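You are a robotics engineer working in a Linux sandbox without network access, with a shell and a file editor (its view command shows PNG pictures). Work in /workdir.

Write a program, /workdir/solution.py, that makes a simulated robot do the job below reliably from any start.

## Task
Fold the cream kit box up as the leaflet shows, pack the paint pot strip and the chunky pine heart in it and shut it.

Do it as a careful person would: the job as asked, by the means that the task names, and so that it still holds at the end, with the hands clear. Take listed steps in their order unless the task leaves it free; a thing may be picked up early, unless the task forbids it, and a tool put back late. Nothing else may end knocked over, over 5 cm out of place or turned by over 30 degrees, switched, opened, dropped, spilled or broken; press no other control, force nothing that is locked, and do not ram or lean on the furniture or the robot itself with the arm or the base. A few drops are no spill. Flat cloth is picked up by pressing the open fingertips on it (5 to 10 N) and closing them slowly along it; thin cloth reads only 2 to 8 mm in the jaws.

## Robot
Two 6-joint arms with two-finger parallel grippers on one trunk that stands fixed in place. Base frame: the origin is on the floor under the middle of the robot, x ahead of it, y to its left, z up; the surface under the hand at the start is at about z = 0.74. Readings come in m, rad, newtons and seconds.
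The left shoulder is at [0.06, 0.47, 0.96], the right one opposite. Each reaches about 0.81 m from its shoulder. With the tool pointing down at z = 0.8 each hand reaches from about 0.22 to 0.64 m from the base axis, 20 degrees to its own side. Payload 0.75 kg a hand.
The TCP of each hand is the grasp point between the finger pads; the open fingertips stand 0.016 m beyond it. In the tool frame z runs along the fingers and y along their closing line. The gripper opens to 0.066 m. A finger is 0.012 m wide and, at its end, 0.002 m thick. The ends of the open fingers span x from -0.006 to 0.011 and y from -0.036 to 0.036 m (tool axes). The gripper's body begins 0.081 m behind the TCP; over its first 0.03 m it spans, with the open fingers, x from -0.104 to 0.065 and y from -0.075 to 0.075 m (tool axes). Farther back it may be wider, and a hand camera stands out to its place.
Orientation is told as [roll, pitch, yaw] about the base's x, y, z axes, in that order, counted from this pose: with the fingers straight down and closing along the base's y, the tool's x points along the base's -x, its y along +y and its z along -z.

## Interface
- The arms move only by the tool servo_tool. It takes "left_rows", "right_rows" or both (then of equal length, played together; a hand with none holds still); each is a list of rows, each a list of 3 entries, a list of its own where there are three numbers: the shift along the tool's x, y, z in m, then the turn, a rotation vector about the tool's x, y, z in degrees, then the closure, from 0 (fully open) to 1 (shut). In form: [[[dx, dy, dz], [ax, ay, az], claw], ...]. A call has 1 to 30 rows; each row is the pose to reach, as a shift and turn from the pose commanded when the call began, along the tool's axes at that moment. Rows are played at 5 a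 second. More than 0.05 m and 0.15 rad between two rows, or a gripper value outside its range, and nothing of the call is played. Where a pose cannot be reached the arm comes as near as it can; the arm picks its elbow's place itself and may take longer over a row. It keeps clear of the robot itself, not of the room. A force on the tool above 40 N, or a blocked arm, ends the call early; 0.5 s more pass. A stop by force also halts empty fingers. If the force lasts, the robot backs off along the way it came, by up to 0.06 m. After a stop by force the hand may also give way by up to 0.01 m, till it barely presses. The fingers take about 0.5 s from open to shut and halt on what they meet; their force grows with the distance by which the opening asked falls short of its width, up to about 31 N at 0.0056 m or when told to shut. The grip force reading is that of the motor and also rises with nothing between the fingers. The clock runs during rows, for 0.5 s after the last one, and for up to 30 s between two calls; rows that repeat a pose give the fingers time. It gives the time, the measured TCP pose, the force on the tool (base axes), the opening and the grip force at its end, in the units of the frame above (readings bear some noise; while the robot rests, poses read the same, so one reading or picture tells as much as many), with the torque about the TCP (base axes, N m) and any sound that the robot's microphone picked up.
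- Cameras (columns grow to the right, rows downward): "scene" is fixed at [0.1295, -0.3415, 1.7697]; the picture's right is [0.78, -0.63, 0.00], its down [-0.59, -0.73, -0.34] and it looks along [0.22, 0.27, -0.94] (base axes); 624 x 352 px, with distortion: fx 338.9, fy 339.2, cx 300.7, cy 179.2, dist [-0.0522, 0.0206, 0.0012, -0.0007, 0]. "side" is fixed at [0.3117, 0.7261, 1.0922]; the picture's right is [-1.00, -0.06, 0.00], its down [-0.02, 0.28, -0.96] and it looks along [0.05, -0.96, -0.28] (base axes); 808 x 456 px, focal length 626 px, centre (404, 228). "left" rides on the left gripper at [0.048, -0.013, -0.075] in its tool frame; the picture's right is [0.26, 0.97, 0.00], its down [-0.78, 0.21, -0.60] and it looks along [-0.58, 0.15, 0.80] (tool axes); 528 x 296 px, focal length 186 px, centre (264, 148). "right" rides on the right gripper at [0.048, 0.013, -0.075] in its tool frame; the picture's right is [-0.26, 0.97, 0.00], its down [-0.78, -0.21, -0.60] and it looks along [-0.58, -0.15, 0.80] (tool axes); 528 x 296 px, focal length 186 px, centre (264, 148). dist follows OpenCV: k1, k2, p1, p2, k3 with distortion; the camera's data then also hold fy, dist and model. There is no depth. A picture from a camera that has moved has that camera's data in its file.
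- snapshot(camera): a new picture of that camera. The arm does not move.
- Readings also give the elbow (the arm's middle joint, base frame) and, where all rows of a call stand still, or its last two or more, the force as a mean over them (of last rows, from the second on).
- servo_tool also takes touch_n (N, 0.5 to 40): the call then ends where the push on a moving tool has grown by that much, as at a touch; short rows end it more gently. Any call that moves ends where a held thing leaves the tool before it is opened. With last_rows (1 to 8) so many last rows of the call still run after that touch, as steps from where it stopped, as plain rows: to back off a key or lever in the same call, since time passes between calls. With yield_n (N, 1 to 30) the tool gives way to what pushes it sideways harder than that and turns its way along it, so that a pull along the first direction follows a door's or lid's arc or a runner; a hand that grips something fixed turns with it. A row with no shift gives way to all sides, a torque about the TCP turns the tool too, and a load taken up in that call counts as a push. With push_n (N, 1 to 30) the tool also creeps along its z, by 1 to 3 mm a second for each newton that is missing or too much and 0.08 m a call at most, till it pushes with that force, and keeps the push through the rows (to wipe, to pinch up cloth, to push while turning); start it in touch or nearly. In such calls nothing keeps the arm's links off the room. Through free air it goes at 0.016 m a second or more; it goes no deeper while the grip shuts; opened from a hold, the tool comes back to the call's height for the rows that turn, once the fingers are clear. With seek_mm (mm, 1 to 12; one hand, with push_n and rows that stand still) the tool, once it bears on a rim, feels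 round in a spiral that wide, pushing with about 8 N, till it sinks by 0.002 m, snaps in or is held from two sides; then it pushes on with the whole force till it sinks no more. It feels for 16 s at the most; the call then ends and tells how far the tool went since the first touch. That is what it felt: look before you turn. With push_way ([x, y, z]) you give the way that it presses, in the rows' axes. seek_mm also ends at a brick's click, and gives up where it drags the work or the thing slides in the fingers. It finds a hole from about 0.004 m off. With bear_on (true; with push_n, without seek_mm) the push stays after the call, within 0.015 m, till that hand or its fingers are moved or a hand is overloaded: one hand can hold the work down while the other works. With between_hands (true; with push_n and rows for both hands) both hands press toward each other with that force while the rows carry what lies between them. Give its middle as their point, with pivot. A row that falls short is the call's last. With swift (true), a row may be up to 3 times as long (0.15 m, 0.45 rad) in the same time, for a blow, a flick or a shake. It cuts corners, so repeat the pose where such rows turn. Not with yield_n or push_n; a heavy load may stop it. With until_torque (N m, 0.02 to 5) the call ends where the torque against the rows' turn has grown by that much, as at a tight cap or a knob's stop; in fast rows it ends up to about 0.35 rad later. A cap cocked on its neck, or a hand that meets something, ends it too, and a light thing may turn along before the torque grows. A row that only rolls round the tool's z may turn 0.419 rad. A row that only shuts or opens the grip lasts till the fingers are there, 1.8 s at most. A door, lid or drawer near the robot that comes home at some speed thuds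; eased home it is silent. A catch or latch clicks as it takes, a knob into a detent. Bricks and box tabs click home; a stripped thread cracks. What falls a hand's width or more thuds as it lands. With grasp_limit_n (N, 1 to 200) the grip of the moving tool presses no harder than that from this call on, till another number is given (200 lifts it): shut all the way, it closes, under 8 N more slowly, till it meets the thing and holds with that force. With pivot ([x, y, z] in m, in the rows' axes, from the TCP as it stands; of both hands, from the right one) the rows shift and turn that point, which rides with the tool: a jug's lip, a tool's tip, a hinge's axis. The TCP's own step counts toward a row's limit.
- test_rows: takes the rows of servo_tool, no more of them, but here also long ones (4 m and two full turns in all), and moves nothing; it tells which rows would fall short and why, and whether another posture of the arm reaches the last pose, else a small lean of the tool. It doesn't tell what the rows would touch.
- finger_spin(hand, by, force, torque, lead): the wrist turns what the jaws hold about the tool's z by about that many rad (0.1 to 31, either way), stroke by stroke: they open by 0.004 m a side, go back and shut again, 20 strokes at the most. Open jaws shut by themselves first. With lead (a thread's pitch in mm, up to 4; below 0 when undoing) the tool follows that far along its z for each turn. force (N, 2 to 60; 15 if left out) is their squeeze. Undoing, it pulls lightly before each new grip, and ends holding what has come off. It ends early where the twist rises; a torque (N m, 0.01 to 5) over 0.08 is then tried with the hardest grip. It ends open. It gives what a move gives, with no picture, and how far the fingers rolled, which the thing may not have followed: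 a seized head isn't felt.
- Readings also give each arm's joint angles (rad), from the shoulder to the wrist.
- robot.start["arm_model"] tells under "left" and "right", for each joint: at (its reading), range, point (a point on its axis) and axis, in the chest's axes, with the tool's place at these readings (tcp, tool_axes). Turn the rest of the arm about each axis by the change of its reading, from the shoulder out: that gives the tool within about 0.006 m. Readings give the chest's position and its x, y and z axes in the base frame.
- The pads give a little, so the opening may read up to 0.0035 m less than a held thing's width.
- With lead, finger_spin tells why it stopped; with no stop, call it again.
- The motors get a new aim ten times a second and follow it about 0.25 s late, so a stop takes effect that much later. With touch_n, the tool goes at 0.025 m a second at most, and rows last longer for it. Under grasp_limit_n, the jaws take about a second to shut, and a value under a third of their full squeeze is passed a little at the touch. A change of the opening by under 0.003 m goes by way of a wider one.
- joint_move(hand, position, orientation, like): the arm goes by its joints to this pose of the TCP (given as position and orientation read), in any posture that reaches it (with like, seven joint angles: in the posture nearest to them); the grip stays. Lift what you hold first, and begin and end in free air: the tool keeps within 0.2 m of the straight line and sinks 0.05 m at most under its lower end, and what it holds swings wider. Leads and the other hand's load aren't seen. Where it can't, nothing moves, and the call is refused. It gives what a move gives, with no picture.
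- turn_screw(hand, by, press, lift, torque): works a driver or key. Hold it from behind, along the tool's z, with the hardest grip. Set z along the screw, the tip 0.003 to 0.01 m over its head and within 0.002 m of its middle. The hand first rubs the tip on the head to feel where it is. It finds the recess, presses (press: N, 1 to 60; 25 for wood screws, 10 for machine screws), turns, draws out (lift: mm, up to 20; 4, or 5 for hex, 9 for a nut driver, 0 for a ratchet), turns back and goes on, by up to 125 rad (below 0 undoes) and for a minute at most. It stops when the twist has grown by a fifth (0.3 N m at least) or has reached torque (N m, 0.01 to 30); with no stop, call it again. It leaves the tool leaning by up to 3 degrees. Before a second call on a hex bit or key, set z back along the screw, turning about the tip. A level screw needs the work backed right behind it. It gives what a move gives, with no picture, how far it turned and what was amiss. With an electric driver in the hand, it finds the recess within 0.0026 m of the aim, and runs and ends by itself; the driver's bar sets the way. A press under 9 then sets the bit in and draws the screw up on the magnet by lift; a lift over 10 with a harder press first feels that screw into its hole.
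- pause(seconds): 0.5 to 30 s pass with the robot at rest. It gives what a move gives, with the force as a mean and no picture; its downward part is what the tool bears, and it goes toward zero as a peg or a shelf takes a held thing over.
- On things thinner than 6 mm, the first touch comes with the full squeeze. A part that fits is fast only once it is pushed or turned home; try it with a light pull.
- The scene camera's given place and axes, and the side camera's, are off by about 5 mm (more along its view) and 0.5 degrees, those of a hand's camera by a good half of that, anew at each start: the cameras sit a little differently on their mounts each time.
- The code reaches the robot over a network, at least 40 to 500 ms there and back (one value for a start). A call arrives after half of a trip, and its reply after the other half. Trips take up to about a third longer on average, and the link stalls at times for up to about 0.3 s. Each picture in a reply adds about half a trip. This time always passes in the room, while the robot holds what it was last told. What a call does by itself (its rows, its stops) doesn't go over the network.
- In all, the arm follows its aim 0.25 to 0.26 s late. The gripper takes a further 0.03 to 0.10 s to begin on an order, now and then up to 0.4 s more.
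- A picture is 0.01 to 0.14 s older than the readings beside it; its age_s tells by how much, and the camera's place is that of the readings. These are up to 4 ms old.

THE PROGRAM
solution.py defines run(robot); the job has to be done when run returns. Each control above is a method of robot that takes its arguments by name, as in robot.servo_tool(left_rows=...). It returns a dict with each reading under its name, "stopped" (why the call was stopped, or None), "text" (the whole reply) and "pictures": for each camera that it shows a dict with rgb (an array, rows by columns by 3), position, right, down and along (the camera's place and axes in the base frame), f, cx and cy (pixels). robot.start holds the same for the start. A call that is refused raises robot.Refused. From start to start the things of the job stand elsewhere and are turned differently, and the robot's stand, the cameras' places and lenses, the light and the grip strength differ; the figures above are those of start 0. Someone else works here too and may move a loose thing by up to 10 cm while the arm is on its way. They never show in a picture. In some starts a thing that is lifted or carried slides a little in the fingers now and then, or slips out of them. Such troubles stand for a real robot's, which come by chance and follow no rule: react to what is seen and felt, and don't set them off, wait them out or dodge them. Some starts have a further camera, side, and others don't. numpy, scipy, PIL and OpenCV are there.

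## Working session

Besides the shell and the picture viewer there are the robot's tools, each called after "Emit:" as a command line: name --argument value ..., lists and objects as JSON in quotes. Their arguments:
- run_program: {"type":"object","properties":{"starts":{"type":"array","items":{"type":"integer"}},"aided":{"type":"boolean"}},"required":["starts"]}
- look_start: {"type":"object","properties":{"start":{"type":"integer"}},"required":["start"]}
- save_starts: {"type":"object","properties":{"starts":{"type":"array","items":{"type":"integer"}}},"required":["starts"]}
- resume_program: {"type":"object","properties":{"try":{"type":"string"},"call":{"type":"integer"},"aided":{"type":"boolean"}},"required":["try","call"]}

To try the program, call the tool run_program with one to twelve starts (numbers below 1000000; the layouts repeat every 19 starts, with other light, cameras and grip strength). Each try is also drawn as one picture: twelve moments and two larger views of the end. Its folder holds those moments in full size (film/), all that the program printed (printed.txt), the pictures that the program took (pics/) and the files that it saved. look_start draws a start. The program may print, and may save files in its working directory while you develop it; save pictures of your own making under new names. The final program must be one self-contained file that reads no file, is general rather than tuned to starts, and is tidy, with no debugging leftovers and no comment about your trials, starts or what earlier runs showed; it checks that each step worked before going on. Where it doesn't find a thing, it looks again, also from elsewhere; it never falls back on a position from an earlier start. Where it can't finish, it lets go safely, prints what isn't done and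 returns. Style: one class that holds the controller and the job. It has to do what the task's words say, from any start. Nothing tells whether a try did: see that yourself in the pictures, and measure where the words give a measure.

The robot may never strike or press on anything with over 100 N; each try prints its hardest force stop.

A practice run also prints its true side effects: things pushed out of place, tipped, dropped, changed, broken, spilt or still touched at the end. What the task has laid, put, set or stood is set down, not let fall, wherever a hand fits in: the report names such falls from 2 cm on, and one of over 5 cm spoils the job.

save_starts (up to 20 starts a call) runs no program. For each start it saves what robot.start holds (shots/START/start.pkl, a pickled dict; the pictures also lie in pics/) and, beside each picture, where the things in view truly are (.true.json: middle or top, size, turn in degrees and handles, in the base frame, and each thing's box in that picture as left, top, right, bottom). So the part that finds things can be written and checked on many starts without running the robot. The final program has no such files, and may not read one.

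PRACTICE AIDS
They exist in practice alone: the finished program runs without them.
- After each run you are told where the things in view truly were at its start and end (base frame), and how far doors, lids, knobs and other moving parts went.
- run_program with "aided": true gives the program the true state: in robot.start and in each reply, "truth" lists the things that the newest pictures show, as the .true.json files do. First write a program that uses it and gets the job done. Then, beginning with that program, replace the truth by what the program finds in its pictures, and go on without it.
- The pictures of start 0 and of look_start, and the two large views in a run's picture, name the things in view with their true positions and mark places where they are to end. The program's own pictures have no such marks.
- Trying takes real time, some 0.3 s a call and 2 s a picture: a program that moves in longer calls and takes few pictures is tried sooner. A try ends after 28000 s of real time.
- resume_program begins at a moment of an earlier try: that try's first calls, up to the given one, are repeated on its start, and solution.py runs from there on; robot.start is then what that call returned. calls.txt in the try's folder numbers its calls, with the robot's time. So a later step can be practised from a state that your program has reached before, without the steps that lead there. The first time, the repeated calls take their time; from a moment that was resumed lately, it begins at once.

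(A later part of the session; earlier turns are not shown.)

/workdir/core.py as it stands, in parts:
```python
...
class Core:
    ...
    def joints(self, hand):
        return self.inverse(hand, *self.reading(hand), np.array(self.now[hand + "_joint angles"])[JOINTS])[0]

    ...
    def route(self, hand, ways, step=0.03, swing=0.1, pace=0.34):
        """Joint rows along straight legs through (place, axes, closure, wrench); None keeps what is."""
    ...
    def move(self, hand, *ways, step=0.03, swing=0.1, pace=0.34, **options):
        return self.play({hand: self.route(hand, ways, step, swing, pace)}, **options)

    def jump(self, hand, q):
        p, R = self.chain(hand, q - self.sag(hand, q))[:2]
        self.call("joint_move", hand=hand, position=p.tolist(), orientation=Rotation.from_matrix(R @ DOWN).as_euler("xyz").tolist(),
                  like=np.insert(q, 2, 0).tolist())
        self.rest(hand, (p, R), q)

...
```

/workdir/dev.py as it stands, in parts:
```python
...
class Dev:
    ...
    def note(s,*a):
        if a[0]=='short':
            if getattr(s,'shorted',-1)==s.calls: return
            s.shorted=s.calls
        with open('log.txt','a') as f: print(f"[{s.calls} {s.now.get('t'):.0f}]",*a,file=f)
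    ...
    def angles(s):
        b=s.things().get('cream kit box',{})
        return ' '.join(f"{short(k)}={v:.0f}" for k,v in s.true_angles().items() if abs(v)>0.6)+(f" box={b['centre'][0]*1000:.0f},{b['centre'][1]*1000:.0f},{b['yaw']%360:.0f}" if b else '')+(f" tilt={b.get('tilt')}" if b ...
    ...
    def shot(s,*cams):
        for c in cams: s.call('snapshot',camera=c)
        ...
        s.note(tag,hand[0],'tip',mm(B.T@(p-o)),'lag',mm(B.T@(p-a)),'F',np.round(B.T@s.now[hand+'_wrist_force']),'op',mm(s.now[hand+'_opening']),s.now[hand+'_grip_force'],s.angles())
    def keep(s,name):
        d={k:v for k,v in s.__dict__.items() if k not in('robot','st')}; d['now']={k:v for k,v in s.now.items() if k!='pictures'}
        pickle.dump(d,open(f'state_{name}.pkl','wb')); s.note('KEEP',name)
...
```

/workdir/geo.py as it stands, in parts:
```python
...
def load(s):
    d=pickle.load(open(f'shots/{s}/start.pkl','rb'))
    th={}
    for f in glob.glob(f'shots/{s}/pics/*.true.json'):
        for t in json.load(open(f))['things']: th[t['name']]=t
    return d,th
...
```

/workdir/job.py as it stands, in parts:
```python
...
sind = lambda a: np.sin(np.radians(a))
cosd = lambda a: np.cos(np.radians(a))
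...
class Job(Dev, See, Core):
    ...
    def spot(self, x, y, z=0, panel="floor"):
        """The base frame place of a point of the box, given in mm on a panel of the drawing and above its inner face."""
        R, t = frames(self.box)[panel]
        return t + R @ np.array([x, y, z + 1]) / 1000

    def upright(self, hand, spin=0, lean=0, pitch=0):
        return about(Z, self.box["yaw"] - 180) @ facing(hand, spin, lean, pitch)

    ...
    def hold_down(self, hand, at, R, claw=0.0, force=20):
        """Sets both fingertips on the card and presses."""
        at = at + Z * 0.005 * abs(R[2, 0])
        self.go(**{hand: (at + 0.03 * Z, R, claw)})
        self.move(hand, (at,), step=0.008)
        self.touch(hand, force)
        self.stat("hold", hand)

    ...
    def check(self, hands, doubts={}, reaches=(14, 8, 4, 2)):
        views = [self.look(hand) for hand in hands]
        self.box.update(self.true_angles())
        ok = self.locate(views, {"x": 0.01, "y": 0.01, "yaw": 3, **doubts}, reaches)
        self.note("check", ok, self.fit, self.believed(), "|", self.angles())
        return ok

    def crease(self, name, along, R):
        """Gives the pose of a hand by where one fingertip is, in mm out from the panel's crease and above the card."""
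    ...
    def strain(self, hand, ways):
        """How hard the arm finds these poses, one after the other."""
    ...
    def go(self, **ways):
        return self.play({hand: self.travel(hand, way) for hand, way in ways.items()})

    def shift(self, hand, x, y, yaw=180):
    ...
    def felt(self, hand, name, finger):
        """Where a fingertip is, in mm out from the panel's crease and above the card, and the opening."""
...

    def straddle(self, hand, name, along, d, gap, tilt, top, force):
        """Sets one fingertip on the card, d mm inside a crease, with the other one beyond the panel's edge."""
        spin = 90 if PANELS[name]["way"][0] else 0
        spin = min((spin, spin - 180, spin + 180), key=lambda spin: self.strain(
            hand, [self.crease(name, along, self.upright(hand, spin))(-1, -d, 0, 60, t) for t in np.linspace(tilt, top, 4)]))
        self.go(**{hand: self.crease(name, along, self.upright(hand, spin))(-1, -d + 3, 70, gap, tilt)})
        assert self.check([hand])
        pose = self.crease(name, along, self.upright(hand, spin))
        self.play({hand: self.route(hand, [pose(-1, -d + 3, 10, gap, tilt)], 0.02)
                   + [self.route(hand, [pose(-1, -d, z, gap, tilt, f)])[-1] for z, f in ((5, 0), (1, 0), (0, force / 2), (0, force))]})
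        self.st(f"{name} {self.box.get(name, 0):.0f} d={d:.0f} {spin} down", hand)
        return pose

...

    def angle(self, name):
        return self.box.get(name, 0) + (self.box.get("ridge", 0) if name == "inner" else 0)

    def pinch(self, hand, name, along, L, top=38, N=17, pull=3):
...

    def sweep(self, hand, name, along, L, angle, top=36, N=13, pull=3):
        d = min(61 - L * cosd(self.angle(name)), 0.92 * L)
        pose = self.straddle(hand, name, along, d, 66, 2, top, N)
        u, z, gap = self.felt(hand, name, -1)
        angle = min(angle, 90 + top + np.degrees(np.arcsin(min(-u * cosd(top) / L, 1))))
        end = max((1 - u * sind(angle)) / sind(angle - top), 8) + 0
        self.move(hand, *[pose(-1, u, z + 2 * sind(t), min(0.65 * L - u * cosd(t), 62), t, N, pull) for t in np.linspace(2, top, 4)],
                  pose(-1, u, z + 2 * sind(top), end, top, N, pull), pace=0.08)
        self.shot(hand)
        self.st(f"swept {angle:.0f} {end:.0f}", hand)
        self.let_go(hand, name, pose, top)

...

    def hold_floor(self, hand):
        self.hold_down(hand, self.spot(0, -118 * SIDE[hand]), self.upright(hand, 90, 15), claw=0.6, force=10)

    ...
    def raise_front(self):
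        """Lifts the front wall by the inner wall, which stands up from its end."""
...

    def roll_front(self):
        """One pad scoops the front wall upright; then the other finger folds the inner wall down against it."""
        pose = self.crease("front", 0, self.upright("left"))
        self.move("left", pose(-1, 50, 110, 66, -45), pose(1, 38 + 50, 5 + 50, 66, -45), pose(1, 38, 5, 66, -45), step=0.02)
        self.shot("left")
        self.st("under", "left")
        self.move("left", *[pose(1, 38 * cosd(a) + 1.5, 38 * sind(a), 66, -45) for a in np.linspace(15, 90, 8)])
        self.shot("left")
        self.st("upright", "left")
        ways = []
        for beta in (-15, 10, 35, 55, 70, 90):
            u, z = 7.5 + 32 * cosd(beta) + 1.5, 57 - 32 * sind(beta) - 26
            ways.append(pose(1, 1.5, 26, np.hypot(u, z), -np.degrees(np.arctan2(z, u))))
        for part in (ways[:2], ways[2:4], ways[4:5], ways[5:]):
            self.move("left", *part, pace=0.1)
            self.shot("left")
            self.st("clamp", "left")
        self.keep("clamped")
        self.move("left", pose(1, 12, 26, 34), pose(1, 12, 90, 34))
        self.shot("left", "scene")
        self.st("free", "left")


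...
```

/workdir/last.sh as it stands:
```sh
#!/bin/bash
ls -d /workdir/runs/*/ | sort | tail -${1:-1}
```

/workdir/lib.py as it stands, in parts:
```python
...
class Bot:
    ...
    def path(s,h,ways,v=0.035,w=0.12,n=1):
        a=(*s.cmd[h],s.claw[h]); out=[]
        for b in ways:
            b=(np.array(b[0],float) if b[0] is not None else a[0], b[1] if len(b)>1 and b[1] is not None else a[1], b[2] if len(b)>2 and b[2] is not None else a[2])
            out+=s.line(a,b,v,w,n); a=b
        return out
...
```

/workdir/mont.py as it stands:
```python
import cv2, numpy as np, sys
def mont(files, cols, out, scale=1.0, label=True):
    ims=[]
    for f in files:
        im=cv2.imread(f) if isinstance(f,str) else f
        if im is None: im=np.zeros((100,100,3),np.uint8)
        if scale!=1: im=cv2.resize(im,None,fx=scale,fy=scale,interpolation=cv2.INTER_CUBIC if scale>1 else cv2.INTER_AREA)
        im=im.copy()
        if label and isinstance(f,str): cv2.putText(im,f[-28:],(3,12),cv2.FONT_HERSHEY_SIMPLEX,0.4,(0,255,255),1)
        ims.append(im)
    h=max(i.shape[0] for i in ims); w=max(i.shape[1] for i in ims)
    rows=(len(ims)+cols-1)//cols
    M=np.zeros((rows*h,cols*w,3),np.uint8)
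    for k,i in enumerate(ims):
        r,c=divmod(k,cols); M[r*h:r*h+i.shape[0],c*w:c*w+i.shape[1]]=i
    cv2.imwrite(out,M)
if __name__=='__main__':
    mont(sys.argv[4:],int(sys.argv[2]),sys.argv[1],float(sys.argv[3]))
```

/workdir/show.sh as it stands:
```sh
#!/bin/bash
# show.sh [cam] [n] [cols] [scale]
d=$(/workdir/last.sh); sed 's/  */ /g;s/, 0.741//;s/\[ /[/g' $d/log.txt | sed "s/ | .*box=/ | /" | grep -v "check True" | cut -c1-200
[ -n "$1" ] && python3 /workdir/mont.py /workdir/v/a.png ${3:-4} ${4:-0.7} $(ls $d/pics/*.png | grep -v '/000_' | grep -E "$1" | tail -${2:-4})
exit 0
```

```bash
cd /workdir; ./show.sh 'left|scene' 10 4 0.7 | sed 's/[RL]b=[0-9]*//g' | tail -18
```

```text
[235 448] left Rs=66 Ls=72 Rf=81 Lf=81   ridge=1 inner=26 box=386,-20,182
[238 453] inner 26 d=14 0 down in [-12.7 -0.3] out [52.5 -0.1] tilt 0.1 F [0. 25.] 65.2 0.1 Rs=66 Ls=72 Rf=81 Lf=81   ridge=1 inner=26 box=386,-20,182
[239 455] shut in [-12.9 -0.6] out [44.7 -0.7] tilt -0.1 F [10. 25.] 57.6 7.3 Rs=66 Ls=72 Rf=81 Lf=81   ridge=1 inner=26 box=386,-20,182
[241 459] up in [-11.9 0.7] out [21.9 24.9] tilt 35.5 F [2. 19.] 41.6 0.1 Rs=66 Ls=72 Rf=81 Lf=81   ridge=9 inner=80 box=386,-20,182
[243 463] left Rs=66 Ls=72 Rf=81 Lf=81   ridge=1 inner=41 box=387,-21,182
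[246 469] inner 41 d=22 0 down in [-20. -0.2] out [44.8 2.1] tilt 2.1 F [3. 25.] 64.9 0.1 Rs=66 Ls=72 Rf=81 Lf=81   ridge=1 inner=41 box=387,-21,182
[248 473] swept 133 17 in [-17.1 -0.1] out [-1.2 6.5] tilt 22.6 F [12. 21.] 17.2 1.0 Rs=66 Ls=72 Rf=81 Lf=81   ridge=10 inner=116 box=387,-19,182
[250 478] left Rs=66 Ls=72 Rf=81 Lf=81   ridge=1 inner=60 box=388,-19,182
[253 483] inner 60 d=36 0 down in [-33.6 -0.3] out [31.2 2.2] tilt 2.2 F [5. 28.] 64.8 0.1 Rs=66 Ls=72 Rf=81 Lf=81   ridge=1 inner=60 box=388,-19,182
[255 487] swept 149 23 in [-31.8 0.1] out [-11.2 8.6] tilt 22.5 F [9. 21.] 22.3 0.1 Rs=66 Ls=72 Rf=81 Lf=81   ridge=9 inner=139 box=388,-18,182
[257 492] left Rs=66 Ls=72 Rf=81 Lf=81   ridge=1 inner=73 box=389,-18,182
[260 497] inner 73 d=47 0 down in [-44.2 -0.1] out [21.3 2.3] tilt 2.1 F [0. 21.] 65.5 0.1 Rs=66 Ls=72 Rf=81 Lf=81   ridge=1 inner=73 box=389,-18,182
[262 501] swept 152 28 in [-42.2 0.2] out [-16.4 10.7] tilt 22.2 F [6. 19.] 27.9 0.0 Rs=66 Ls=72 Rf=81 Lf=81   ridge=9 inner=142 box=389,-17,182
[264 505] left Rs=66 Ls=72 Rf=81 Lf=81   ridge=1 inner=78 box=390,-17,182
[267 510] inner 78 d=48 0 down in [-47.4 -0.4] out [17.8 2. ] tilt 2.1 F [2. 24.] 65.3 0.1 Rs=66 Ls=72 Rf=81 Lf=81   ridge=1 inner=78 box=390,-17,182
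[269 514] swept 152 30 in [-44.9 0.1] out [-17.9 11.2] tilt 22.4 F [11. 21.] 29.2 0.1 Rs=66 Ls=72 Rf=81 Lf=81   ridge=9 inner=143 box=390,-16,182
[271 519] left Rs=66 Ls=72 Rf=81 Lf=81   ridge=1 inner=82 box=391,-17,182
[275 526] hold r tip [0.1 47.6 7.1] lag [0.1 -2.4 -0.1] F [-2. -3. 19.] op 24.5 0.1 Rs=66 Ls=72 Rf=81 Lf=81   ridge=1 inner=81 box=395,-12,182
```

View /workdir/v/a.png

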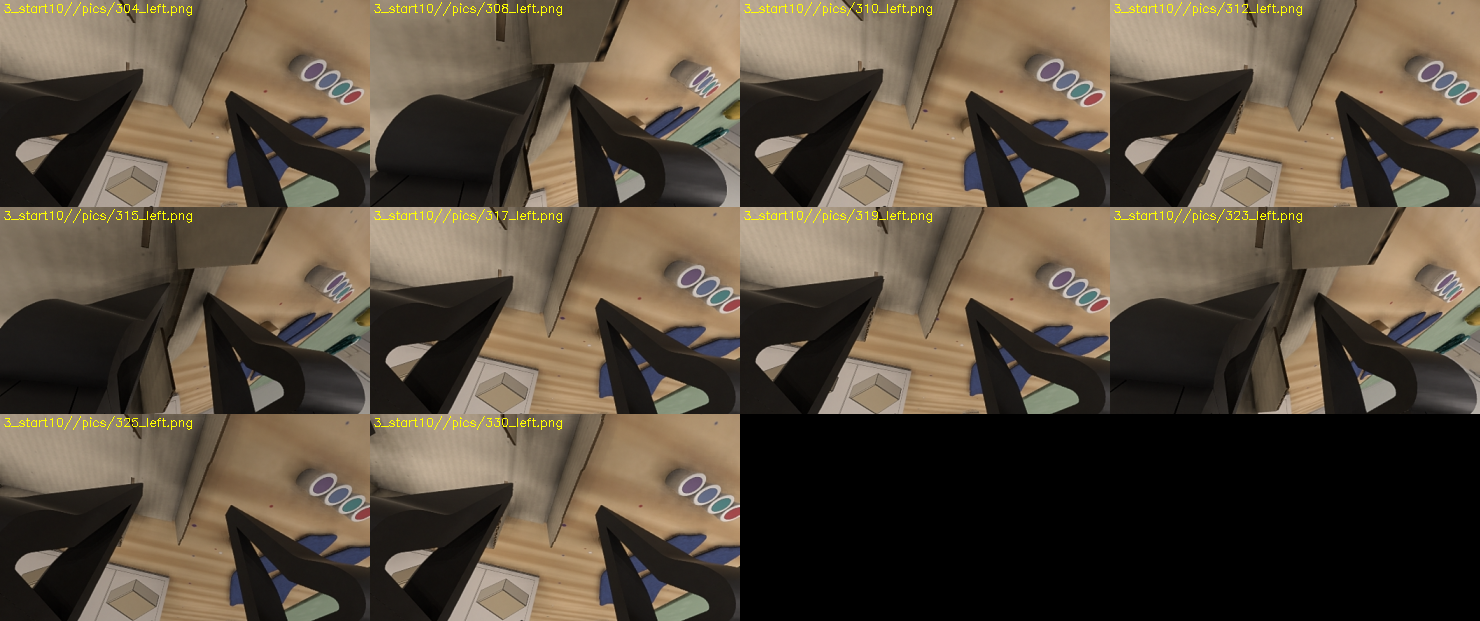

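```bash
cd /workdir; python3 - <<'E'
s=open('dev.py').read()
a=s.index("    def keep(s,name)")
s=s[:a]+'''    def dump(s):
        d={k:v for k,v in s.__dict__.items() if k!='robot' and not callable(v)}; d['now']={k:v for k,v in s.now.items() if k not in('pictures','text')}
        return d
    def auto(s):
        with open('states.pkl','ab') as f: pickle.dump(s.dump(),f)
    def play(s,*a,**k): s.auto(); return super().play(*a,**k)
    def keep(s,name): s.auto(); s.note('KEEP',name)
    def restore(s,robot,path,call=None):
        if call is None: d=pickle.load(open(path,'rb'))
        else: d=[d for d in records(glob.glob(f'/workdir/runs/{path}_*/states.pkl')[0]) if d.get('calls',0)==call][0]
        s.__dict__.update(d); s.robot=robot; s.now.update({k:v for k,v in robot.start.items() if k!='pictures'})
def records(path):
    with open(path,'rb') as f:
        while True:
            try: yield pickle.load(f)
            except EOFError: return
'''
open('dev.py','w').write(s)
E
cat > solution.py <<'E'
import sys; sys.path.insert(0,'/workdir')
from job import *
def run(robot):
    j=Job.__new__(Job); j.restore(robot,'/workdir/runs/041_start10/state_roll.pkl'); j.calls=271
    j.box=list(records('/workdir/runs/043_start10/pics.pkl'))[-1]['box']
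    for h in HANDS: j.jump(h,j.joints(h))
    j.hold_down("right", j.spot(0, 50), j.upright("right", 0, 15), claw=0.6, force=12)
    assert j.check(['left'])
    j.raise_front()
    j.roll_front()
E
```

```text
(no output)
```

Emit:
resume_program --try "runs/043_start10" --call 271 --aided true

```text
start 10: the program ran to its end; ended at 557 s after 28 calls; force stops 0; side effects: kit box is still touched; picture: runs/044_start10/film.png
truly, at the start (base frame, m): cream kit box middle [0.382, -0.011, 0.741], turned -172.0 degrees; paint pot strip middle [0.355, 0.302, 0.752], turned -99.0 degrees; cream kit box inside top [0.382, -0.012, 0.742], turned -172.0 degrees; chunky pine heart middle [0.459, 0.251, 0.75], turned 147.0 degrees; cream kit box right side middle [0.28, -0.025, 0.741], turned to -0.0 degrees (shut 90.0, open 0.0); cream kit box back wall middle [0.396, -0.117, 0.741], turned to -0.0 degrees (shut 90.0, open 0.0); cream kit box right back ear middle [0.295, -0.13, 0.741], turned to 0.0 degrees (shut 90.0, open 0.0); cream kit box front wall middle [0.367, 0.095, 0.741], turned to -0.0 degrees (shut 90.0, open 0.0); cream kit box inner wall middle [0.359, 0.152, 0.741], turned to -0.0 degrees (shut 90.0, open 0.0); cream kit box right front ear middle [0.266, 0.081, 0.741], turned to -0.0 degrees (shut 90.0, open 0.0); cream kit box left side middle [0.484, 0.003, 0.741], turned to -0.0 degrees (shut 90.0, open 0.0); cream kit box wall top middle [0.363, 0.124, 0.741], turned to -0.0 degrees (shut 90.0, open 0.0); cream kit box left back ear middle [0.498, -0.102, 0.741], turned to 0.0 degrees (shut 90.0, open 0.0); cream kit box left front ear middle [0.469, 0.109, 0.741], turned to -0.0 degrees (shut 90.0, open 0.0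); cream kit box lid middle [0.41, -0.218, 0.741], turned to 0.0 degrees (shut 90.0, open 0.0); blue sock middle [0.549, 0.345, 0.744], its own corners (two of the hem, then the upper outer ends) [[0.408, 0.382, 0.745], [0.541, 0.279, 0.745], [0.701, 0.352, 0.746], [0.674, 0.402, 0.747]], the middle of its top edge [0.521, 0.35, 0.741], 100% lying open
truly, at the end (base frame, m): cream kit box middle [0.392, -0.014, 0.741], turned -178.0 degrees; paint pot strip middle [0.355, 0.302, 0.752], turned -99.0 degrees; cream kit box inside top [0.392, -0.015, 0.742], turned -178.0 degrees; chunky pine heart middle [0.459, 0.251, 0.75], turned 147.0 degrees; cream kit box inner wall middle [0.388, 0.085, 0.807], turned to 81.2 degrees (shut 90.0, open 0.0); cream kit box back wall middle [0.396, -0.121, 0.741], turned to 0.4 degrees (shut 90.0, open 0.0); cream kit box left back ear middle [0.452, -0.093, 0.775], turned to 83.4 degrees (shut 90.0, open 0.0); cream kit box right back ear middle [0.338, -0.097, 0.775], turned to 83.2 degrees (shut 90.0, open 0.0); cream kit box wall top middle [0.388, 0.1, 0.785], turned to -1.3 degrees (shut 90.0, open 0.0); cream kit box front wall middle [0.388, 0.083, 0.762], turned to 52.4 degrees (shut 90.0, open 0.0); cream kit box left front ear middle [0.445, 0.07, 0.775], turned to 81.6 degrees (shut 90.0, open 0.0); cream kit box right front ear middle [0.332, 0.066, 0.775], turned to 81.6 degrees (shut 90.0, open 0.0); cream kit box left side middle [0.476, -0.011, 0.766], turned to 72.5 degrees (shut 90.0, open 0.0); cream kit box right side middle [0.307, -0.017, 0.766], turned to 71.0 degrees (shut 90.0, open 0.0); cream kit box lid middle [0.4, -0.223, 0.741], turned to -0.5 degrees (shut 90.0, open 0.0); cream kit box left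 lid wing middle [0.493, -0.223, 0.741], turned to 0.1 degrees (shut 90.0, open 0.0)
truly, parts that move: cream kit box right side turns from 90 (shut) to 0 (open) degrees: -0 at the start, -0 to 73.7 on the way, 71 at the end; cream kit box back wall turns from 90 (shut) to 0 (open) degrees: -0 at the start, -0.2 to 0.8 on the way, 0.4 at the end; cream kit box right back ear turns from 90 (shut) to 0 (open) degrees: 0 at the start, 0 to 83.8 on the way, 83.2 at the end; cream kit box front wall turns from 90 (shut) to 0 (open) degrees: -0 at the start, -0.1 to 96.1 on the way, 52.4 at the end; cream kit box inner wall turns from 90 (shut) to 0 (open) degrees: -0 at the start, -0 to 143.1 on the way, 81.2 at the end; cream kit box right front ear turns from 90 (shut) to 0 (open) degrees: -0 at the start, -0 to 122.5 on the way, 81.6 at the end; cream kit box left side turns from 90 (shut) to 0 (open) degrees: -0 at the start, -0 to 76.6 on the way, 72.5 at the end; cream kit box wall top turns from 90 (shut) to 0 (open) degrees: -0 at the start, -9.2 to 10.2 on the way, -1.3 at the end
```

```bash
cd /workdir; ./show.sh 'left|scene' 10 4 0.7 | sed 's/[RL]b=[0-9]*//g' | tail -18
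```

```text
[277 528] hold r tip [1.2 49.8 5.6] lag [1.2 -0.2 -0. ] F [-0. 0. 19.] op 25.1 0.0 Rs=66 Ls=72 Rf=81 Lf=81   ridge=1 inner=81 box=393,-14,182
[280 533] gripped in [57.5 33.6] out [58.8 33.6] tilt 0.2 F [1. 1.] 1.3 33.4 Rs=66 Ls=72 Rf=81 Lf=81   front=1 ridge=2 inner=86 box=393,-14,182
[282 535] raised in [17.4 82.7] out [18.5 83.1] tilt 17.0 F [8. -0.] 1.2 33.3 Rs=66 Ls=72 Rf=81 Lf=81   front=60 inner=48 back=1 box=393,-15,182 tilt=1
[284 538] raised in [3.2 101.3] out [68.5 101.9] tilt 0.5 F [-4. -1.] 65.3 0.2 Rs=66 Ls=72 Rf=81 Lf=81   front=27 ridge=1 inner=75 box=393,-15,182
[286 542] under in [-7.2 49.7] out [39.3 3.9] tilt -44.6 F [3. 2.] 65.3 0.0 Rs=66 Ls=72 Rf=81 Lf=81   front=27 ridge=1 inner=75 box=393,-15,182
[288 545] upright in [-40. 81.] out [7. 34.7] tilt -44.6 F [6. 1.] 66.0 1.2 Rs=66 Ls=71 Rf=91 Lf=86   front=79 inner=74 box=393,-15,182
[290 547] clamp in [-50.7 68.1] out [-0.7 34.8] tilt -33.7 F [4. 13.] 60.1 26.1 Rs=68 Ls=72 Rf=108 Lf=103   front=89 ridge=-7 inner=83 box=393,-15,182
[292 550] clamp in [-57.4 57.3] out [-5.5 45.1] tilt -13.2 F [-3. 15.] 53.3 27.6 Rs=73 Ls=76 Rf=122 Lf=115   front=96 ridge=-8 inner=86 box=393,-15,182
[294 552] clamp in [-56.1 53.1] out [-4.6 47.2] tilt -6.5 F [-5. 15.] 51.8 27.5 Rs=74 Ls=77 Rf=122 Lf=114   front=95 ridge=-9 inner=90 box=393,-15,182
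[296 554] clamp in [-45.1 44.5] out [3.1 47.1] tilt 3.1 F [-0. 16.] 48.3 31.8 Rs=72 Ls=76 Rf=114 Lf=104   front=88 ridge=-1 inner=86 box=392,-14,182
[296 554] KEEP clamped
[297 556] REPLY stopped in row 6 (left h the held thing left the tool; the commanded pose is now the measured one
[299 556] free in [-21.1 84.2] out [12.7 84.3] tilt 0.2 F [1. 0.] 33.8 0.0 Rs=71 Ls=72 Rf=82 Lf=82   front=52 ridge=-1 inner=81 box=392,-14,182
```

View /workdir/v/a.png

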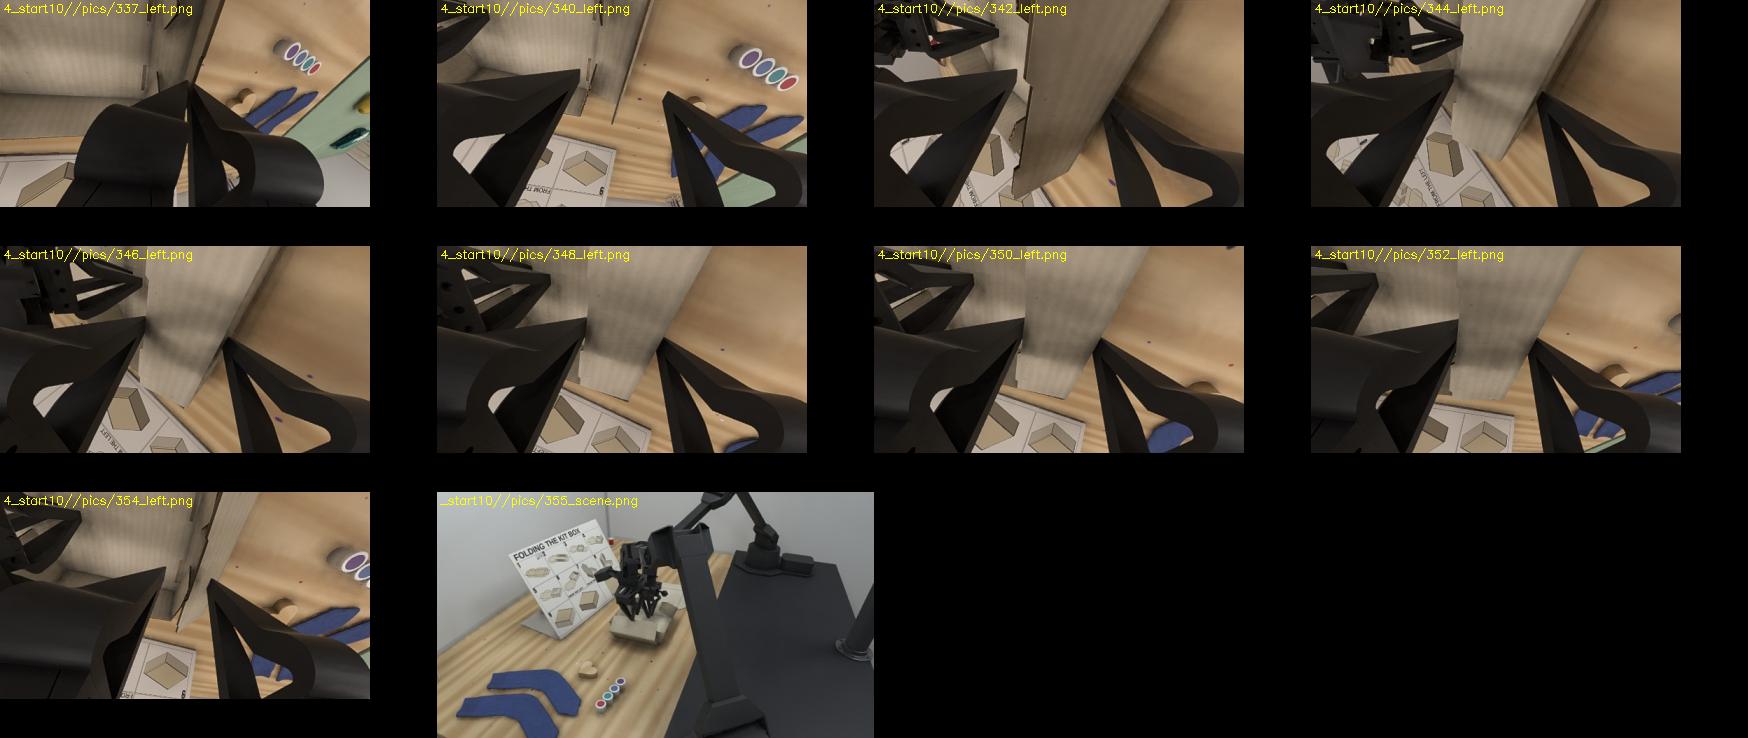

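```bash
cd /workdir; python3 - <<'E'
s=open('job.py').read()
a=s.index("    def roll_front(self"); b=s.index("\n\nPOSES")
s=s[:a]+'''    def roll_front(self):
        """One pad scoops the front wall upright; then the other finger folds the inner wall down against it."""
        pose = self.crease("front", 0, self.upright("left"))
        self.move("left", pose(-1, 50, 110, 66, -45), pose(1, 46 + 45, 10 + 45, 66, -45), pose(1, 46, 10, 66, -45), step=0.02)
        self.move("left", *[pose(1, 48 * cosd(a), 48 * sind(a), 66, -45) for a in np.linspace(20, 90, 8)])
        self.shot("left")
        self.st("upright", "left")
        ways = []
        for low, u, z in ((46, 31, 74), (36, 34, 59), (28, 34, 47), (26, 28, 35), (26, 17, 28), (26, 7, 25)):
            ways.append(pose(1, 1, low, np.hypot(u + 1, z - low), -np.degrees(np.arctan2(z - low, u + 1))))
        for way in ways:
            self.move("left", way, pace=0.1, step=0.008)
            self.shot("left")
            self.st("clamp", "left")
        self.move("left", pose(1, 12, 26, 34), pose(1, 12, 90, 34))
        self.shot("left", "scene")
        self.st("free", "left")
'''+s[b:]
open('job.py','w').write(s)
E
cat > solution.py <<'E'
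import sys; sys.path.insert(0,'/workdir')
from job import *
def run(robot):
    j=Job.__new__(Job); j.restore(robot,'044',284)
    j.roll_front()
    j.keep('tray')
E
```

```text
(no output)
```

Emit:
resume_program --try "runs/044_start10" --call 284 --aided true

```text
start 10: the program ran to its end; ended at 561 s after 18 calls; force stops 0; side effects: kit box is still touched; picture: runs/045_start10/film.png
truly, at the start (base frame, m): cream kit box middle [0.382, -0.011, 0.741], turned -172.0 degrees; paint pot strip middle [0.355, 0.302, 0.752], turned -99.0 degrees; cream kit box inside top [0.382, -0.012, 0.742], turned -172.0 degrees; chunky pine heart middle [0.459, 0.251, 0.75], turned 147.0 degrees; cream kit box right side middle [0.28, -0.025, 0.741], turned to -0.0 degrees (shut 90.0, open 0.0); cream kit box back wall middle [0.396, -0.117, 0.741], turned to -0.0 degrees (shut 90.0, open 0.0); cream kit box right back ear middle [0.295, -0.13, 0.741], turned to 0.0 degrees (shut 90.0, open 0.0); cream kit box front wall middle [0.367, 0.095, 0.741], turned to -0.0 degrees (shut 90.0, open 0.0); cream kit box inner wall middle [0.359, 0.152, 0.741], turned to -0.0 degrees (shut 90.0, open 0.0); cream kit box right front ear middle [0.266, 0.081, 0.741], turned to -0.0 degrees (shut 90.0, open 0.0); cream kit box left side middle [0.484, 0.003, 0.741], turned to -0.0 degrees (shut 90.0, open 0.0); cream kit box wall top middle [0.363, 0.124, 0.741], turned to -0.0 degrees (shut 90.0, open 0.0); cream kit box left back ear middle [0.498, -0.102, 0.741], turned to 0.0 degrees (shut 90.0, open 0.0); cream kit box left front ear middle [0.469, 0.109, 0.741], turned to -0.0 degrees (shut 90.0, open 0.0); cream kit box lid middle [0.41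, -0.218, 0.741], turned to 0.0 degrees (shut 90.0, open 0.0); blue sock middle [0.549, 0.345, 0.744], its own corners (two of the hem, then the upper outer ends) [[0.408, 0.382, 0.745], [0.541, 0.279, 0.745], [0.701, 0.352, 0.746], [0.674, 0.402, 0.747]], the middle of its top edge [0.521, 0.35, 0.741], 100% lying open
truly, at the end (base frame, m): cream kit box middle [0.393, -0.015, 0.741], turned -178.0 degrees; paint pot strip middle [0.355, 0.302, 0.752], turned -99.0 degrees; cream kit box inside top [0.393, -0.016, 0.742], turned -178.0 degrees; chunky pine heart middle [0.459, 0.251, 0.75], turned 147.0 degrees; cream kit box inner wall middle [0.39, 0.076, 0.809], turned to 76.4 degrees (shut 90.0, open 0.0); cream kit box back wall middle [0.397, -0.122, 0.741], turned to 0.4 degrees (shut 90.0, open 0.0); cream kit box left back ear middle [0.453, -0.094, 0.775], turned to 83.5 degrees (shut 90.0, open 0.0); cream kit box right back ear middle [0.339, -0.098, 0.775], turned to 83.2 degrees (shut 90.0, open 0.0); cream kit box wall top middle [0.39, 0.094, 0.789], turned to 1.6 degrees (shut 90.0, open 0.0); cream kit box front wall middle [0.39, 0.079, 0.764], turned to 59.0 degrees (shut 90.0, open 0.0); cream kit box left front ear middle [0.448, 0.069, 0.775], turned to 81.7 degrees (shut 90.0, open 0.0); cream kit box right front ear middle [0.334, 0.065, 0.775], turned to 81.7 degrees (shut 90.0, open 0.0); cream kit box left side middle [0.478, -0.012, 0.766], turned to 71.3 degrees (shut 90.0, open 0.0); cream kit box right side middle [0.309, -0.018, 0.766], turned to 72.1 degrees (shut 90.0, open 0.0); cream kit box lid middle [0.4, -0.224, 0.741], turned to -0.4 degrees (shut 90.0, open 0.0); cream kit box left lid wing middle [0.493, -0.225, 0.741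], turned to 0.1 degrees (shut 90.0, open 0.0)
truly, parts that move: cream kit box right side turns from 90 (shut) to 0 (open) degrees: -0 at the start, -0 to 76.9 on the way, 72.1 at the end; cream kit box back wall turns from 90 (shut) to 0 (open) degrees: -0 at the start, -0.1 to 0.8 on the way, 0.4 at the end; cream kit box right back ear turns from 90 (shut) to 0 (open) degrees: 0 at the start, 0 to 83.3 on the way, 83.2 at the end; cream kit box front wall turns from 90 (shut) to 0 (open) degrees: -0 at the start, -0 to 102.8 on the way, 59 at the end; cream kit box inner wall turns from 90 (shut) to 0 (open) degrees: -0 at the start, -0 to 86.1 on the way, 76.4 at the end; cream kit box right front ear turns from 90 (shut) to 0 (open) degrees: -0 at the start, -0 to 139 on the way, 81.7 at the end; cream kit box left side turns from 90 (shut) to 0 (open) degrees: -0 at the start, -0 to 76.9 on the way, 71.3 at the end; cream kit box wall top turns from 90 (shut) to 0 (open) degrees: -0 at the start, -0.5 to 5.2 on the way, 1.6 at the end
```

```bash
cd /workdir; ./show.sh 'left' 8 4 0.7 | sed 's/[RL]b=[0-9]*//g' | tail -18
```

```text
[287 544] upright in [-43. 91.8] out [4. 45.6] tilt -44.5 F [6. 1.] 65.9 0.6 Rs=66 Ls=71 Rf=98 Lf=94   front=85 inner=71 box=393,-15,182
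[289 547] clamp in [-29.8 72.7] out [2.2 44.9] tilt -41.0 F [1. 2.] 42.4 1.0 Rs=67 Ls=71 Rf=100 Lf=96   front=87 inner=69 box=393,-15,182
[291 549] clamp in [-38.7 66.6] out [-3.3 42.6] tilt -34.1 F [1. 6.] 42.7 2.5 Rs=70 Ls=74 Rf=113 Lf=108   front=94 inner=71 box=393,-15,182
[293 551] clamp in [-42.3 63.2] out [-5.4 41.7] tilt -30.2 F [7. 18.] 42.7 8.1 Rs=72 Ls=75 Rf=120 Lf=114   front=96 ridge=4 inner=70 box=393,-15,182
[295 553] clamp in [-40.5 58.3] out [-9.8 47.3] tilt -19.7 F [6. 20.] 32.6 6.4 Rs=76 Ls=76 Rf=130 Lf=130   front=101 ridge=3 inner=73 box=393,-15,182
[297 556] clamp in [-34. 56.8] out [-12.6 53.2] tilt -9.5 F [5. 24.] 21.7 13.0 Rs=77 Ls=77 Rf=136 Lf=136   front=102 ridge=2 inner=76 box=393,-15,182
[299 558] clamp in [-26.9 56.5] out [-17.4 57.1] tilt 3.3 F [-1. 23.] 9.5 2.7 Rs=77 Ls=77 Rf=139 Lf=139   front=103 ridge=3 inner=74 box=393,-15,182
[302 560] free in [-18.6 87.7] out [14.9 87.9] tilt 0.4 F [-0. -2.] 33.5 0.0 Rs=72 Ls=71 Rf=82 Lf=82   front=59 ridge=2 inner=76 box=393,-15,182
[302 560] KEEP tray
```

View /workdir/v/a.png

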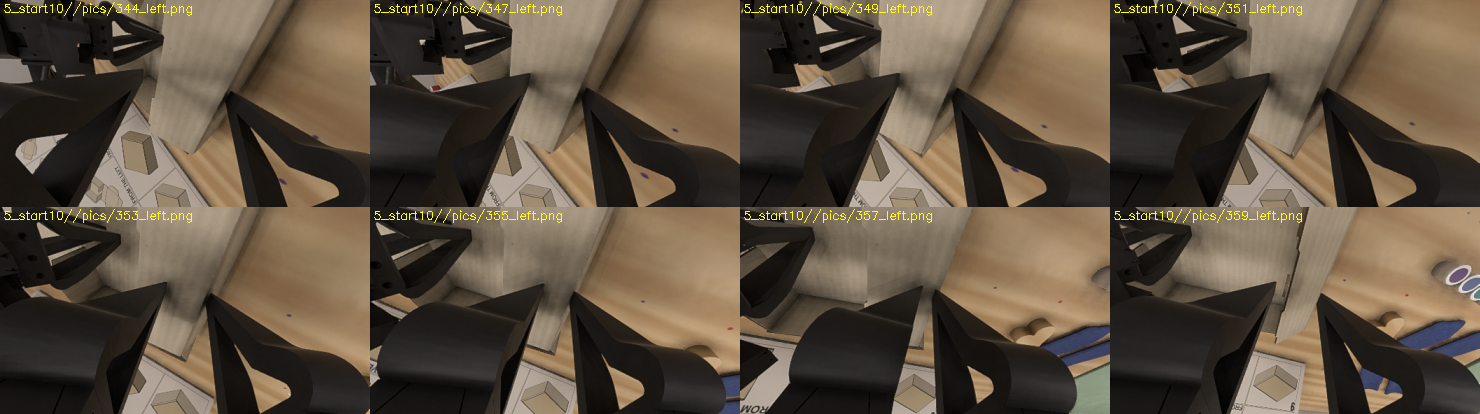

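```bash
cd /workdir; grep -E "swept|left R|left L" runs/035_start10/log.txt | sed 's/  */ /g' | cut -c1-190 | tail -22
```

```text
[92 149] left Rs=9 box=371,-26,181
[101 163] left Rs=24 box=375,-25,181
[110 178] left Rs=37 box=380,-23,180
[115 188] swept 143 13 in [-15.8 1.1] out [-5.1 9.2] tilt 36.7 F [10. 21.] 13.4 0.0 Rs=128 box=379,-23,180
[118 192] left Rs=65 box=396,-18,180
[123 202] swept 160 17 in [-33.9 2.3] out [-18.9 13.6] tilt 37.0 F [ 7. 20.] 18.8 8.1 Rs=144 Rf=-11 Rb=-11 box=397,-17,180
[126 206] left Rs=76 Rf=-2 Rb=-2 box=409,-15,180
[131 216] swept 160 19 in [-60.5 37.7] out [-44.5 47.8] tilt 32.0 F [-3. 1.] 18.9 1.3 Rs=97 Rf=-2 Rb=-2 box=458,-18,177
```

```bash
cd /workdir; python3 - <<'E'
s=open('job.py').read()
a=s.index("    def straddle(self"); b=s.index("    def angle(self")
s=s[:a]+'''    def straddle(self, hand, name, along, d, gap, tilt, top, force, first=None):
        """Sets one fingertip on the card, d mm inside a crease, with the other one beyond the panel's edge."""
        first = first or d - 3
        spin = 90 if PANELS[name]["way"][0] else 0
        spin = min((spin, spin - 180, spin + 180), key=lambda spin: self.strain(
            hand, [self.crease(name, along, self.upright(hand, spin))(-1, -d, 0, 60, t) for t in np.linspace(tilt, top, 4)]))
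        self.go(**{hand: self.crease(name, along, self.upright(hand, spin))(-1, -first, 70, gap, tilt)})
        assert self.check([hand])
        pose = self.crease(name, along, self.upright(hand, spin))
        self.play({hand: self.route(hand, [pose(-1, -first, 25, gap, tilt), pose(-1, -d + 3, 10, gap, tilt)], 0.02)
                   + [self.route(hand, [pose(-1, -d, z, gap, tilt, f)])[-1] for z, f in ((5, 0), (1, 0), (0, force / 2), (0, force))]})
        self.st(f"{name} {self.box.get(name, 0):.0f} d={d:.0f} {spin} down", hand)
        return pose

    def let_go(self, hand, name, pose, top):
        u, z, gap = self.felt(hand, name, -1)
        self.claw[hand] = 1 - gap / 66
        self.move(hand, pose(-1, u, z, min(gap + 4, 66), top, 8, -2), pose(-1, u, z, 66, top, 8, -2), pose(-1, u, z - 1, 66, 6, 8),
                  pose(-1, u, z, 66, 6), pose(-1, u + 2, 8, 66, 5), pose(-1, u + 8, 70, 66, 0), pace=0.1, grasp_limit_n=200)
        assert self.check([hand])
        self.note("left", self.angles())

'''+s[b:]
a=s.index("    def sweep(self"); b=s.index("    def hold_floor")
s=s[:a]+'''    def sweep(self, hand, name, along, L, angle, top=24, N=13, pull=3):
        a = self.angle(name)
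        d = min(64 - L * cosd(a + 10), 0.95 * L)
        pose = self.straddle(hand, name, along, d, 66, 2, top, N, min(d - 3, 58 - L * cosd(a)))
        u, z, gap = self.felt(hand, name, -1)
        z += 2 * sind(top)
        angle = min(angle, 87 + top + np.degrees(np.arcsin(min(-u * cosd(top) / L, 1))))
        end = (-u * sind(angle) + z * cosd(angle)) / sind(angle - top) - 1
        self.move(hand, *[pose(-1, u, z, min(0.65 * L - u * cosd(t), 62), t, N, pull) for t in np.linspace(2, top, 3)],
                  pose(-1, u, z, end, top, N, pull), pace=0.08)
        self.shot(hand)
        self.st(f"swept {angle:.0f} {end:.0f}", hand)
        self.let_go(hand, name, pose, top)

    def bend(self, hand, name, along, L, rest):
        for _ in range(8):
            a = self.angle(name)
            if a > rest - 4:
                return
            if np.hypot(self.box["x"] - self.home[0], self.box["y"] - self.home[1]) > 0.015:
                self.shift(hand, *self.home)
            if a < 31:
                self.pinch(hand, name, along, L)
            else:
                self.sweep(hand, name, along, L, 12 + rest / 0.6)

'''+s[b:]
open('job.py','w').write(s)
E
cat > solution.py <<'E'
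import sys; sys.path.insert(0,'/workdir')
from job import *
def run(robot):
    j=Job.__new__(Job); j.restore(robot,'/workdir/runs/038_start10/state_sides.pkl')
    for name in ('right side','left side'):
        for i in range(2): j.sweep('right',name,55,52.8,162,N=16)
    j.keep('sides')
E
```

```text
(no output)
```

Emit:
resume_program --try "runs/038_start10" --call 177 --aided true

```text
start 10: the program crashed; ended at 367 s after 21 calls; force stops 0; side effects: none; picture: runs/046_start10/film.png
truly, at the start (base frame, m): cream kit box middle [0.382, -0.011, 0.741], turned -172.0 degrees; paint pot strip middle [0.355, 0.302, 0.752], turned -99.0 degrees; cream kit box inside top [0.382, -0.012, 0.742], turned -172.0 degrees; chunky pine heart middle [0.459, 0.251, 0.75], turned 147.0 degrees; cream kit box right side middle [0.28, -0.025, 0.741], turned to -0.0 degrees (shut 90.0, open 0.0); cream kit box back wall middle [0.396, -0.117, 0.741], turned to -0.0 degrees (shut 90.0, open 0.0); cream kit box right back ear middle [0.295, -0.13, 0.741], turned to 0.0 degrees (shut 90.0, open 0.0); cream kit box front wall middle [0.367, 0.095, 0.741], turned to -0.0 degrees (shut 90.0, open 0.0); cream kit box inner wall middle [0.359, 0.152, 0.741], turned to -0.0 degrees (shut 90.0, open 0.0); cream kit box right front ear middle [0.266, 0.081, 0.741], turned to -0.0 degrees (shut 90.0, open 0.0); cream kit box left side middle [0.484, 0.003, 0.741], turned to -0.0 degrees (shut 90.0, open 0.0); cream kit box wall top middle [0.363, 0.124, 0.741], turned to -0.0 degrees (shut 90.0, open 0.0); cream kit box left back ear middle [0.498, -0.102, 0.741], turned to 0.0 degrees (shut 90.0, open 0.0); cream kit box left front ear middle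 [0.469, 0.109, 0.741], turned to -0.0 degrees (shut 90.0, open 0.0); cream kit box lid middle [0.41, -0.218, 0.741], turned to 0.0 degrees (shut 90.0, open 0.0); blue sock middle [0.549, 0.345, 0.744], its own corners (two of the hem, then the upper outer ends) [[0.408, 0.382, 0.745], [0.541, 0.279, 0.745], [0.701, 0.352, 0.746], [0.674, 0.402, 0.747]], the middle of its top edge [0.521, 0.35, 0.741], 100% lying open
truly, at the end (base frame, m): cream kit box middle [0.374, -0.02, 0.741], turned 178.0 degrees; paint pot strip middle [0.355, 0.302, 0.752], turned -99.0 degrees; cream kit box inside top [0.374, -0.022, 0.742], turned 178.0 degrees; chunky pine heart middle [0.459, 0.251, 0.75], turned 147.0 degrees; cream kit box left side middle [0.455, -0.023, 0.767], turned to 79.4 degrees (shut 90.0, open 0.0); cream kit box left back ear middle [0.451, -0.129, 0.767], turned to -0.3 degrees (shut 90.0, open 0.0); cream kit box back wall middle [0.37, -0.127, 0.741], turned to 0.1 degrees (shut 90.0, open 0.0); cream kit box left front ear middle [0.459, 0.084, 0.767], turned to -0.4 degrees (shut 90.0, open 0.0); cream kit box right side middle [0.295, -0.017, 0.768], turned to 85.2 degrees (shut 90.0, open 0.0); cream kit box left lid wing middle [0.459, -0.236, 0.741], turned to 0.2 degrees (shut 90.0, open 0.0); cream kit box right back ear middle [0.287, -0.123, 0.767], turned to -9.5 degrees (shut 90.0, open 0.0); cream kit box front wall middle [0.378, 0.087, 0.741], turned to 0.3 degrees (shut 90.0, open 0.0); cream kit box lid middle [0.366, -0.229, 0.741], turned to -0.2 degrees (shut 90.0, open 0.0); kit box leaflet middle [0.683, -0.065, 0.873], turned -97.0 degrees; cream kit box wall top middle [0.379, 0.116, 0.742], turned to -0.1 degrees (shut 90.0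, open 0.0); cream kit box right front ear middle [0.294, 0.09, 0.767], turned to -9.4 degrees (shut 90.0, open 0.0)
truly, parts that move: cream kit box right side turns from 90 (shut) to 0 (open) degrees: -0 at the start, -0 to 150 on the way, 85.2 at the end; cream kit box back wall turns from 90 (shut) to 0 (open) degrees: -0 at the start, -0 to 0.4 on the way, 0.1 at the end; cream kit box right back ear turns from 90 (shut) to 0 (open) degrees: 0 at the start, -24.9 to 0 on the way, -9.5 at the end; cream kit box front wall turns from 90 (shut) to 0 (open) degrees: -0 at the start, -0 to 0.5 on the way, 0.3 at the end; cream kit box inner wall turns from 90 (shut) to 0 (open) degrees: -0 at the start, -0.1 to -0 on the way, -0.1 at the end; cream kit box right front ear turns from 90 (shut) to 0 (open) degrees: -0 at the start, -24.8 to -0 on the way, -9.4 at the end; cream kit box left side turns from 90 (shut) to 0 (open) degrees: -0 at the start, -0 to 143.4 on the way, 79.4 at the end; cream kit box wall top turns from 90 (shut) to 0 (open) degrees: -0 at the start, -0.1 to -0 on the way, -0.1 at the end
Traceback (most recent call last):
  File "solution.py", line 6, in run
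    for i in range(2): j.sweep('right',name,55,52.8,162,N=16)
                       ~~~~~~~^^^^^^^^^^^^^^^^^^^^^^^^^^^^^^^
  File "/workdir/job.py", line 232, in sweep
    self.let_go(hand, name, pose, top)
    ~~~~~~~~~~~^^^^^^^^^^^^^^^^^^^^^^^
  File "/workdir/job.py", line 186, in let_go
    assert self.check([hand])
           ~~~~~~~~~~^^^^^^^^
AssertionError
```

```bash
cd /workdir; ./show.sh | tail -18
```

```text
[180 330] right side 74 d=50 -90 down in [-51.2 0.3] out [14.2 2.5] tilt 2.0 F [-0. 29.] 65.4 0.1 Rs=74 Ls=71 box=376,-21,179
[182 334] swept 162 21 in [-45.8 2.9] out [-24.4 12.9] tilt 25.0 F [9. 28.] 23.6 8.8 Rs=148 Ls=71 Rf=-19 Rb=-19 box=381,-20,178
[184 339] left Rs=82 Ls=71 Rf=-6 Rb=-6 box=381,-20,179
[187 344] right side 82 d=50 270 down in [-50.7 0.5] out [15.1 2.6] tilt 1.8 F [-2. 24.] 65.8 0.1 Rs=82 Ls=71 Rf=-6 Rb=-6 box=381,-20,179
[189 348] swept 162 21 in [-44.5 2.5] out [-23.8 12.3] tilt 25.2 F [11. 27.] 22.9 8.3 Rs=150 Ls=71 Rf=-25 Rb=-25 box=385,-19,178
[191 352] left Rs=86 Ls=71 Rf=-9 Rb=-10 box=387,-18,178
[194 358] left side 71 d=50 270 down in [-51.2 -0.2] out [14.8 2. ] tilt 1.9 F [-5. 27.] 66.0 1.0 Rs=86 Ls=71 Rf=-9 Rb=-10 box=386,-18,178
[196 362] swept 162 22 in [-47.3 3.4] out [-25.8 13.3] tilt 24.6 F [7. 14.] 23.7 5.1 Rs=85 Ls=143 Rf=-9 Lf=-9 Rb=-10 Lb=-9 box=378,-20,178
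[198 366] check False (21, 124, 0.97) 392.4,-18.8,178.3 Rs=85 Ls=79 Rb=-10 Rf=-9 | 374,-20,178
```

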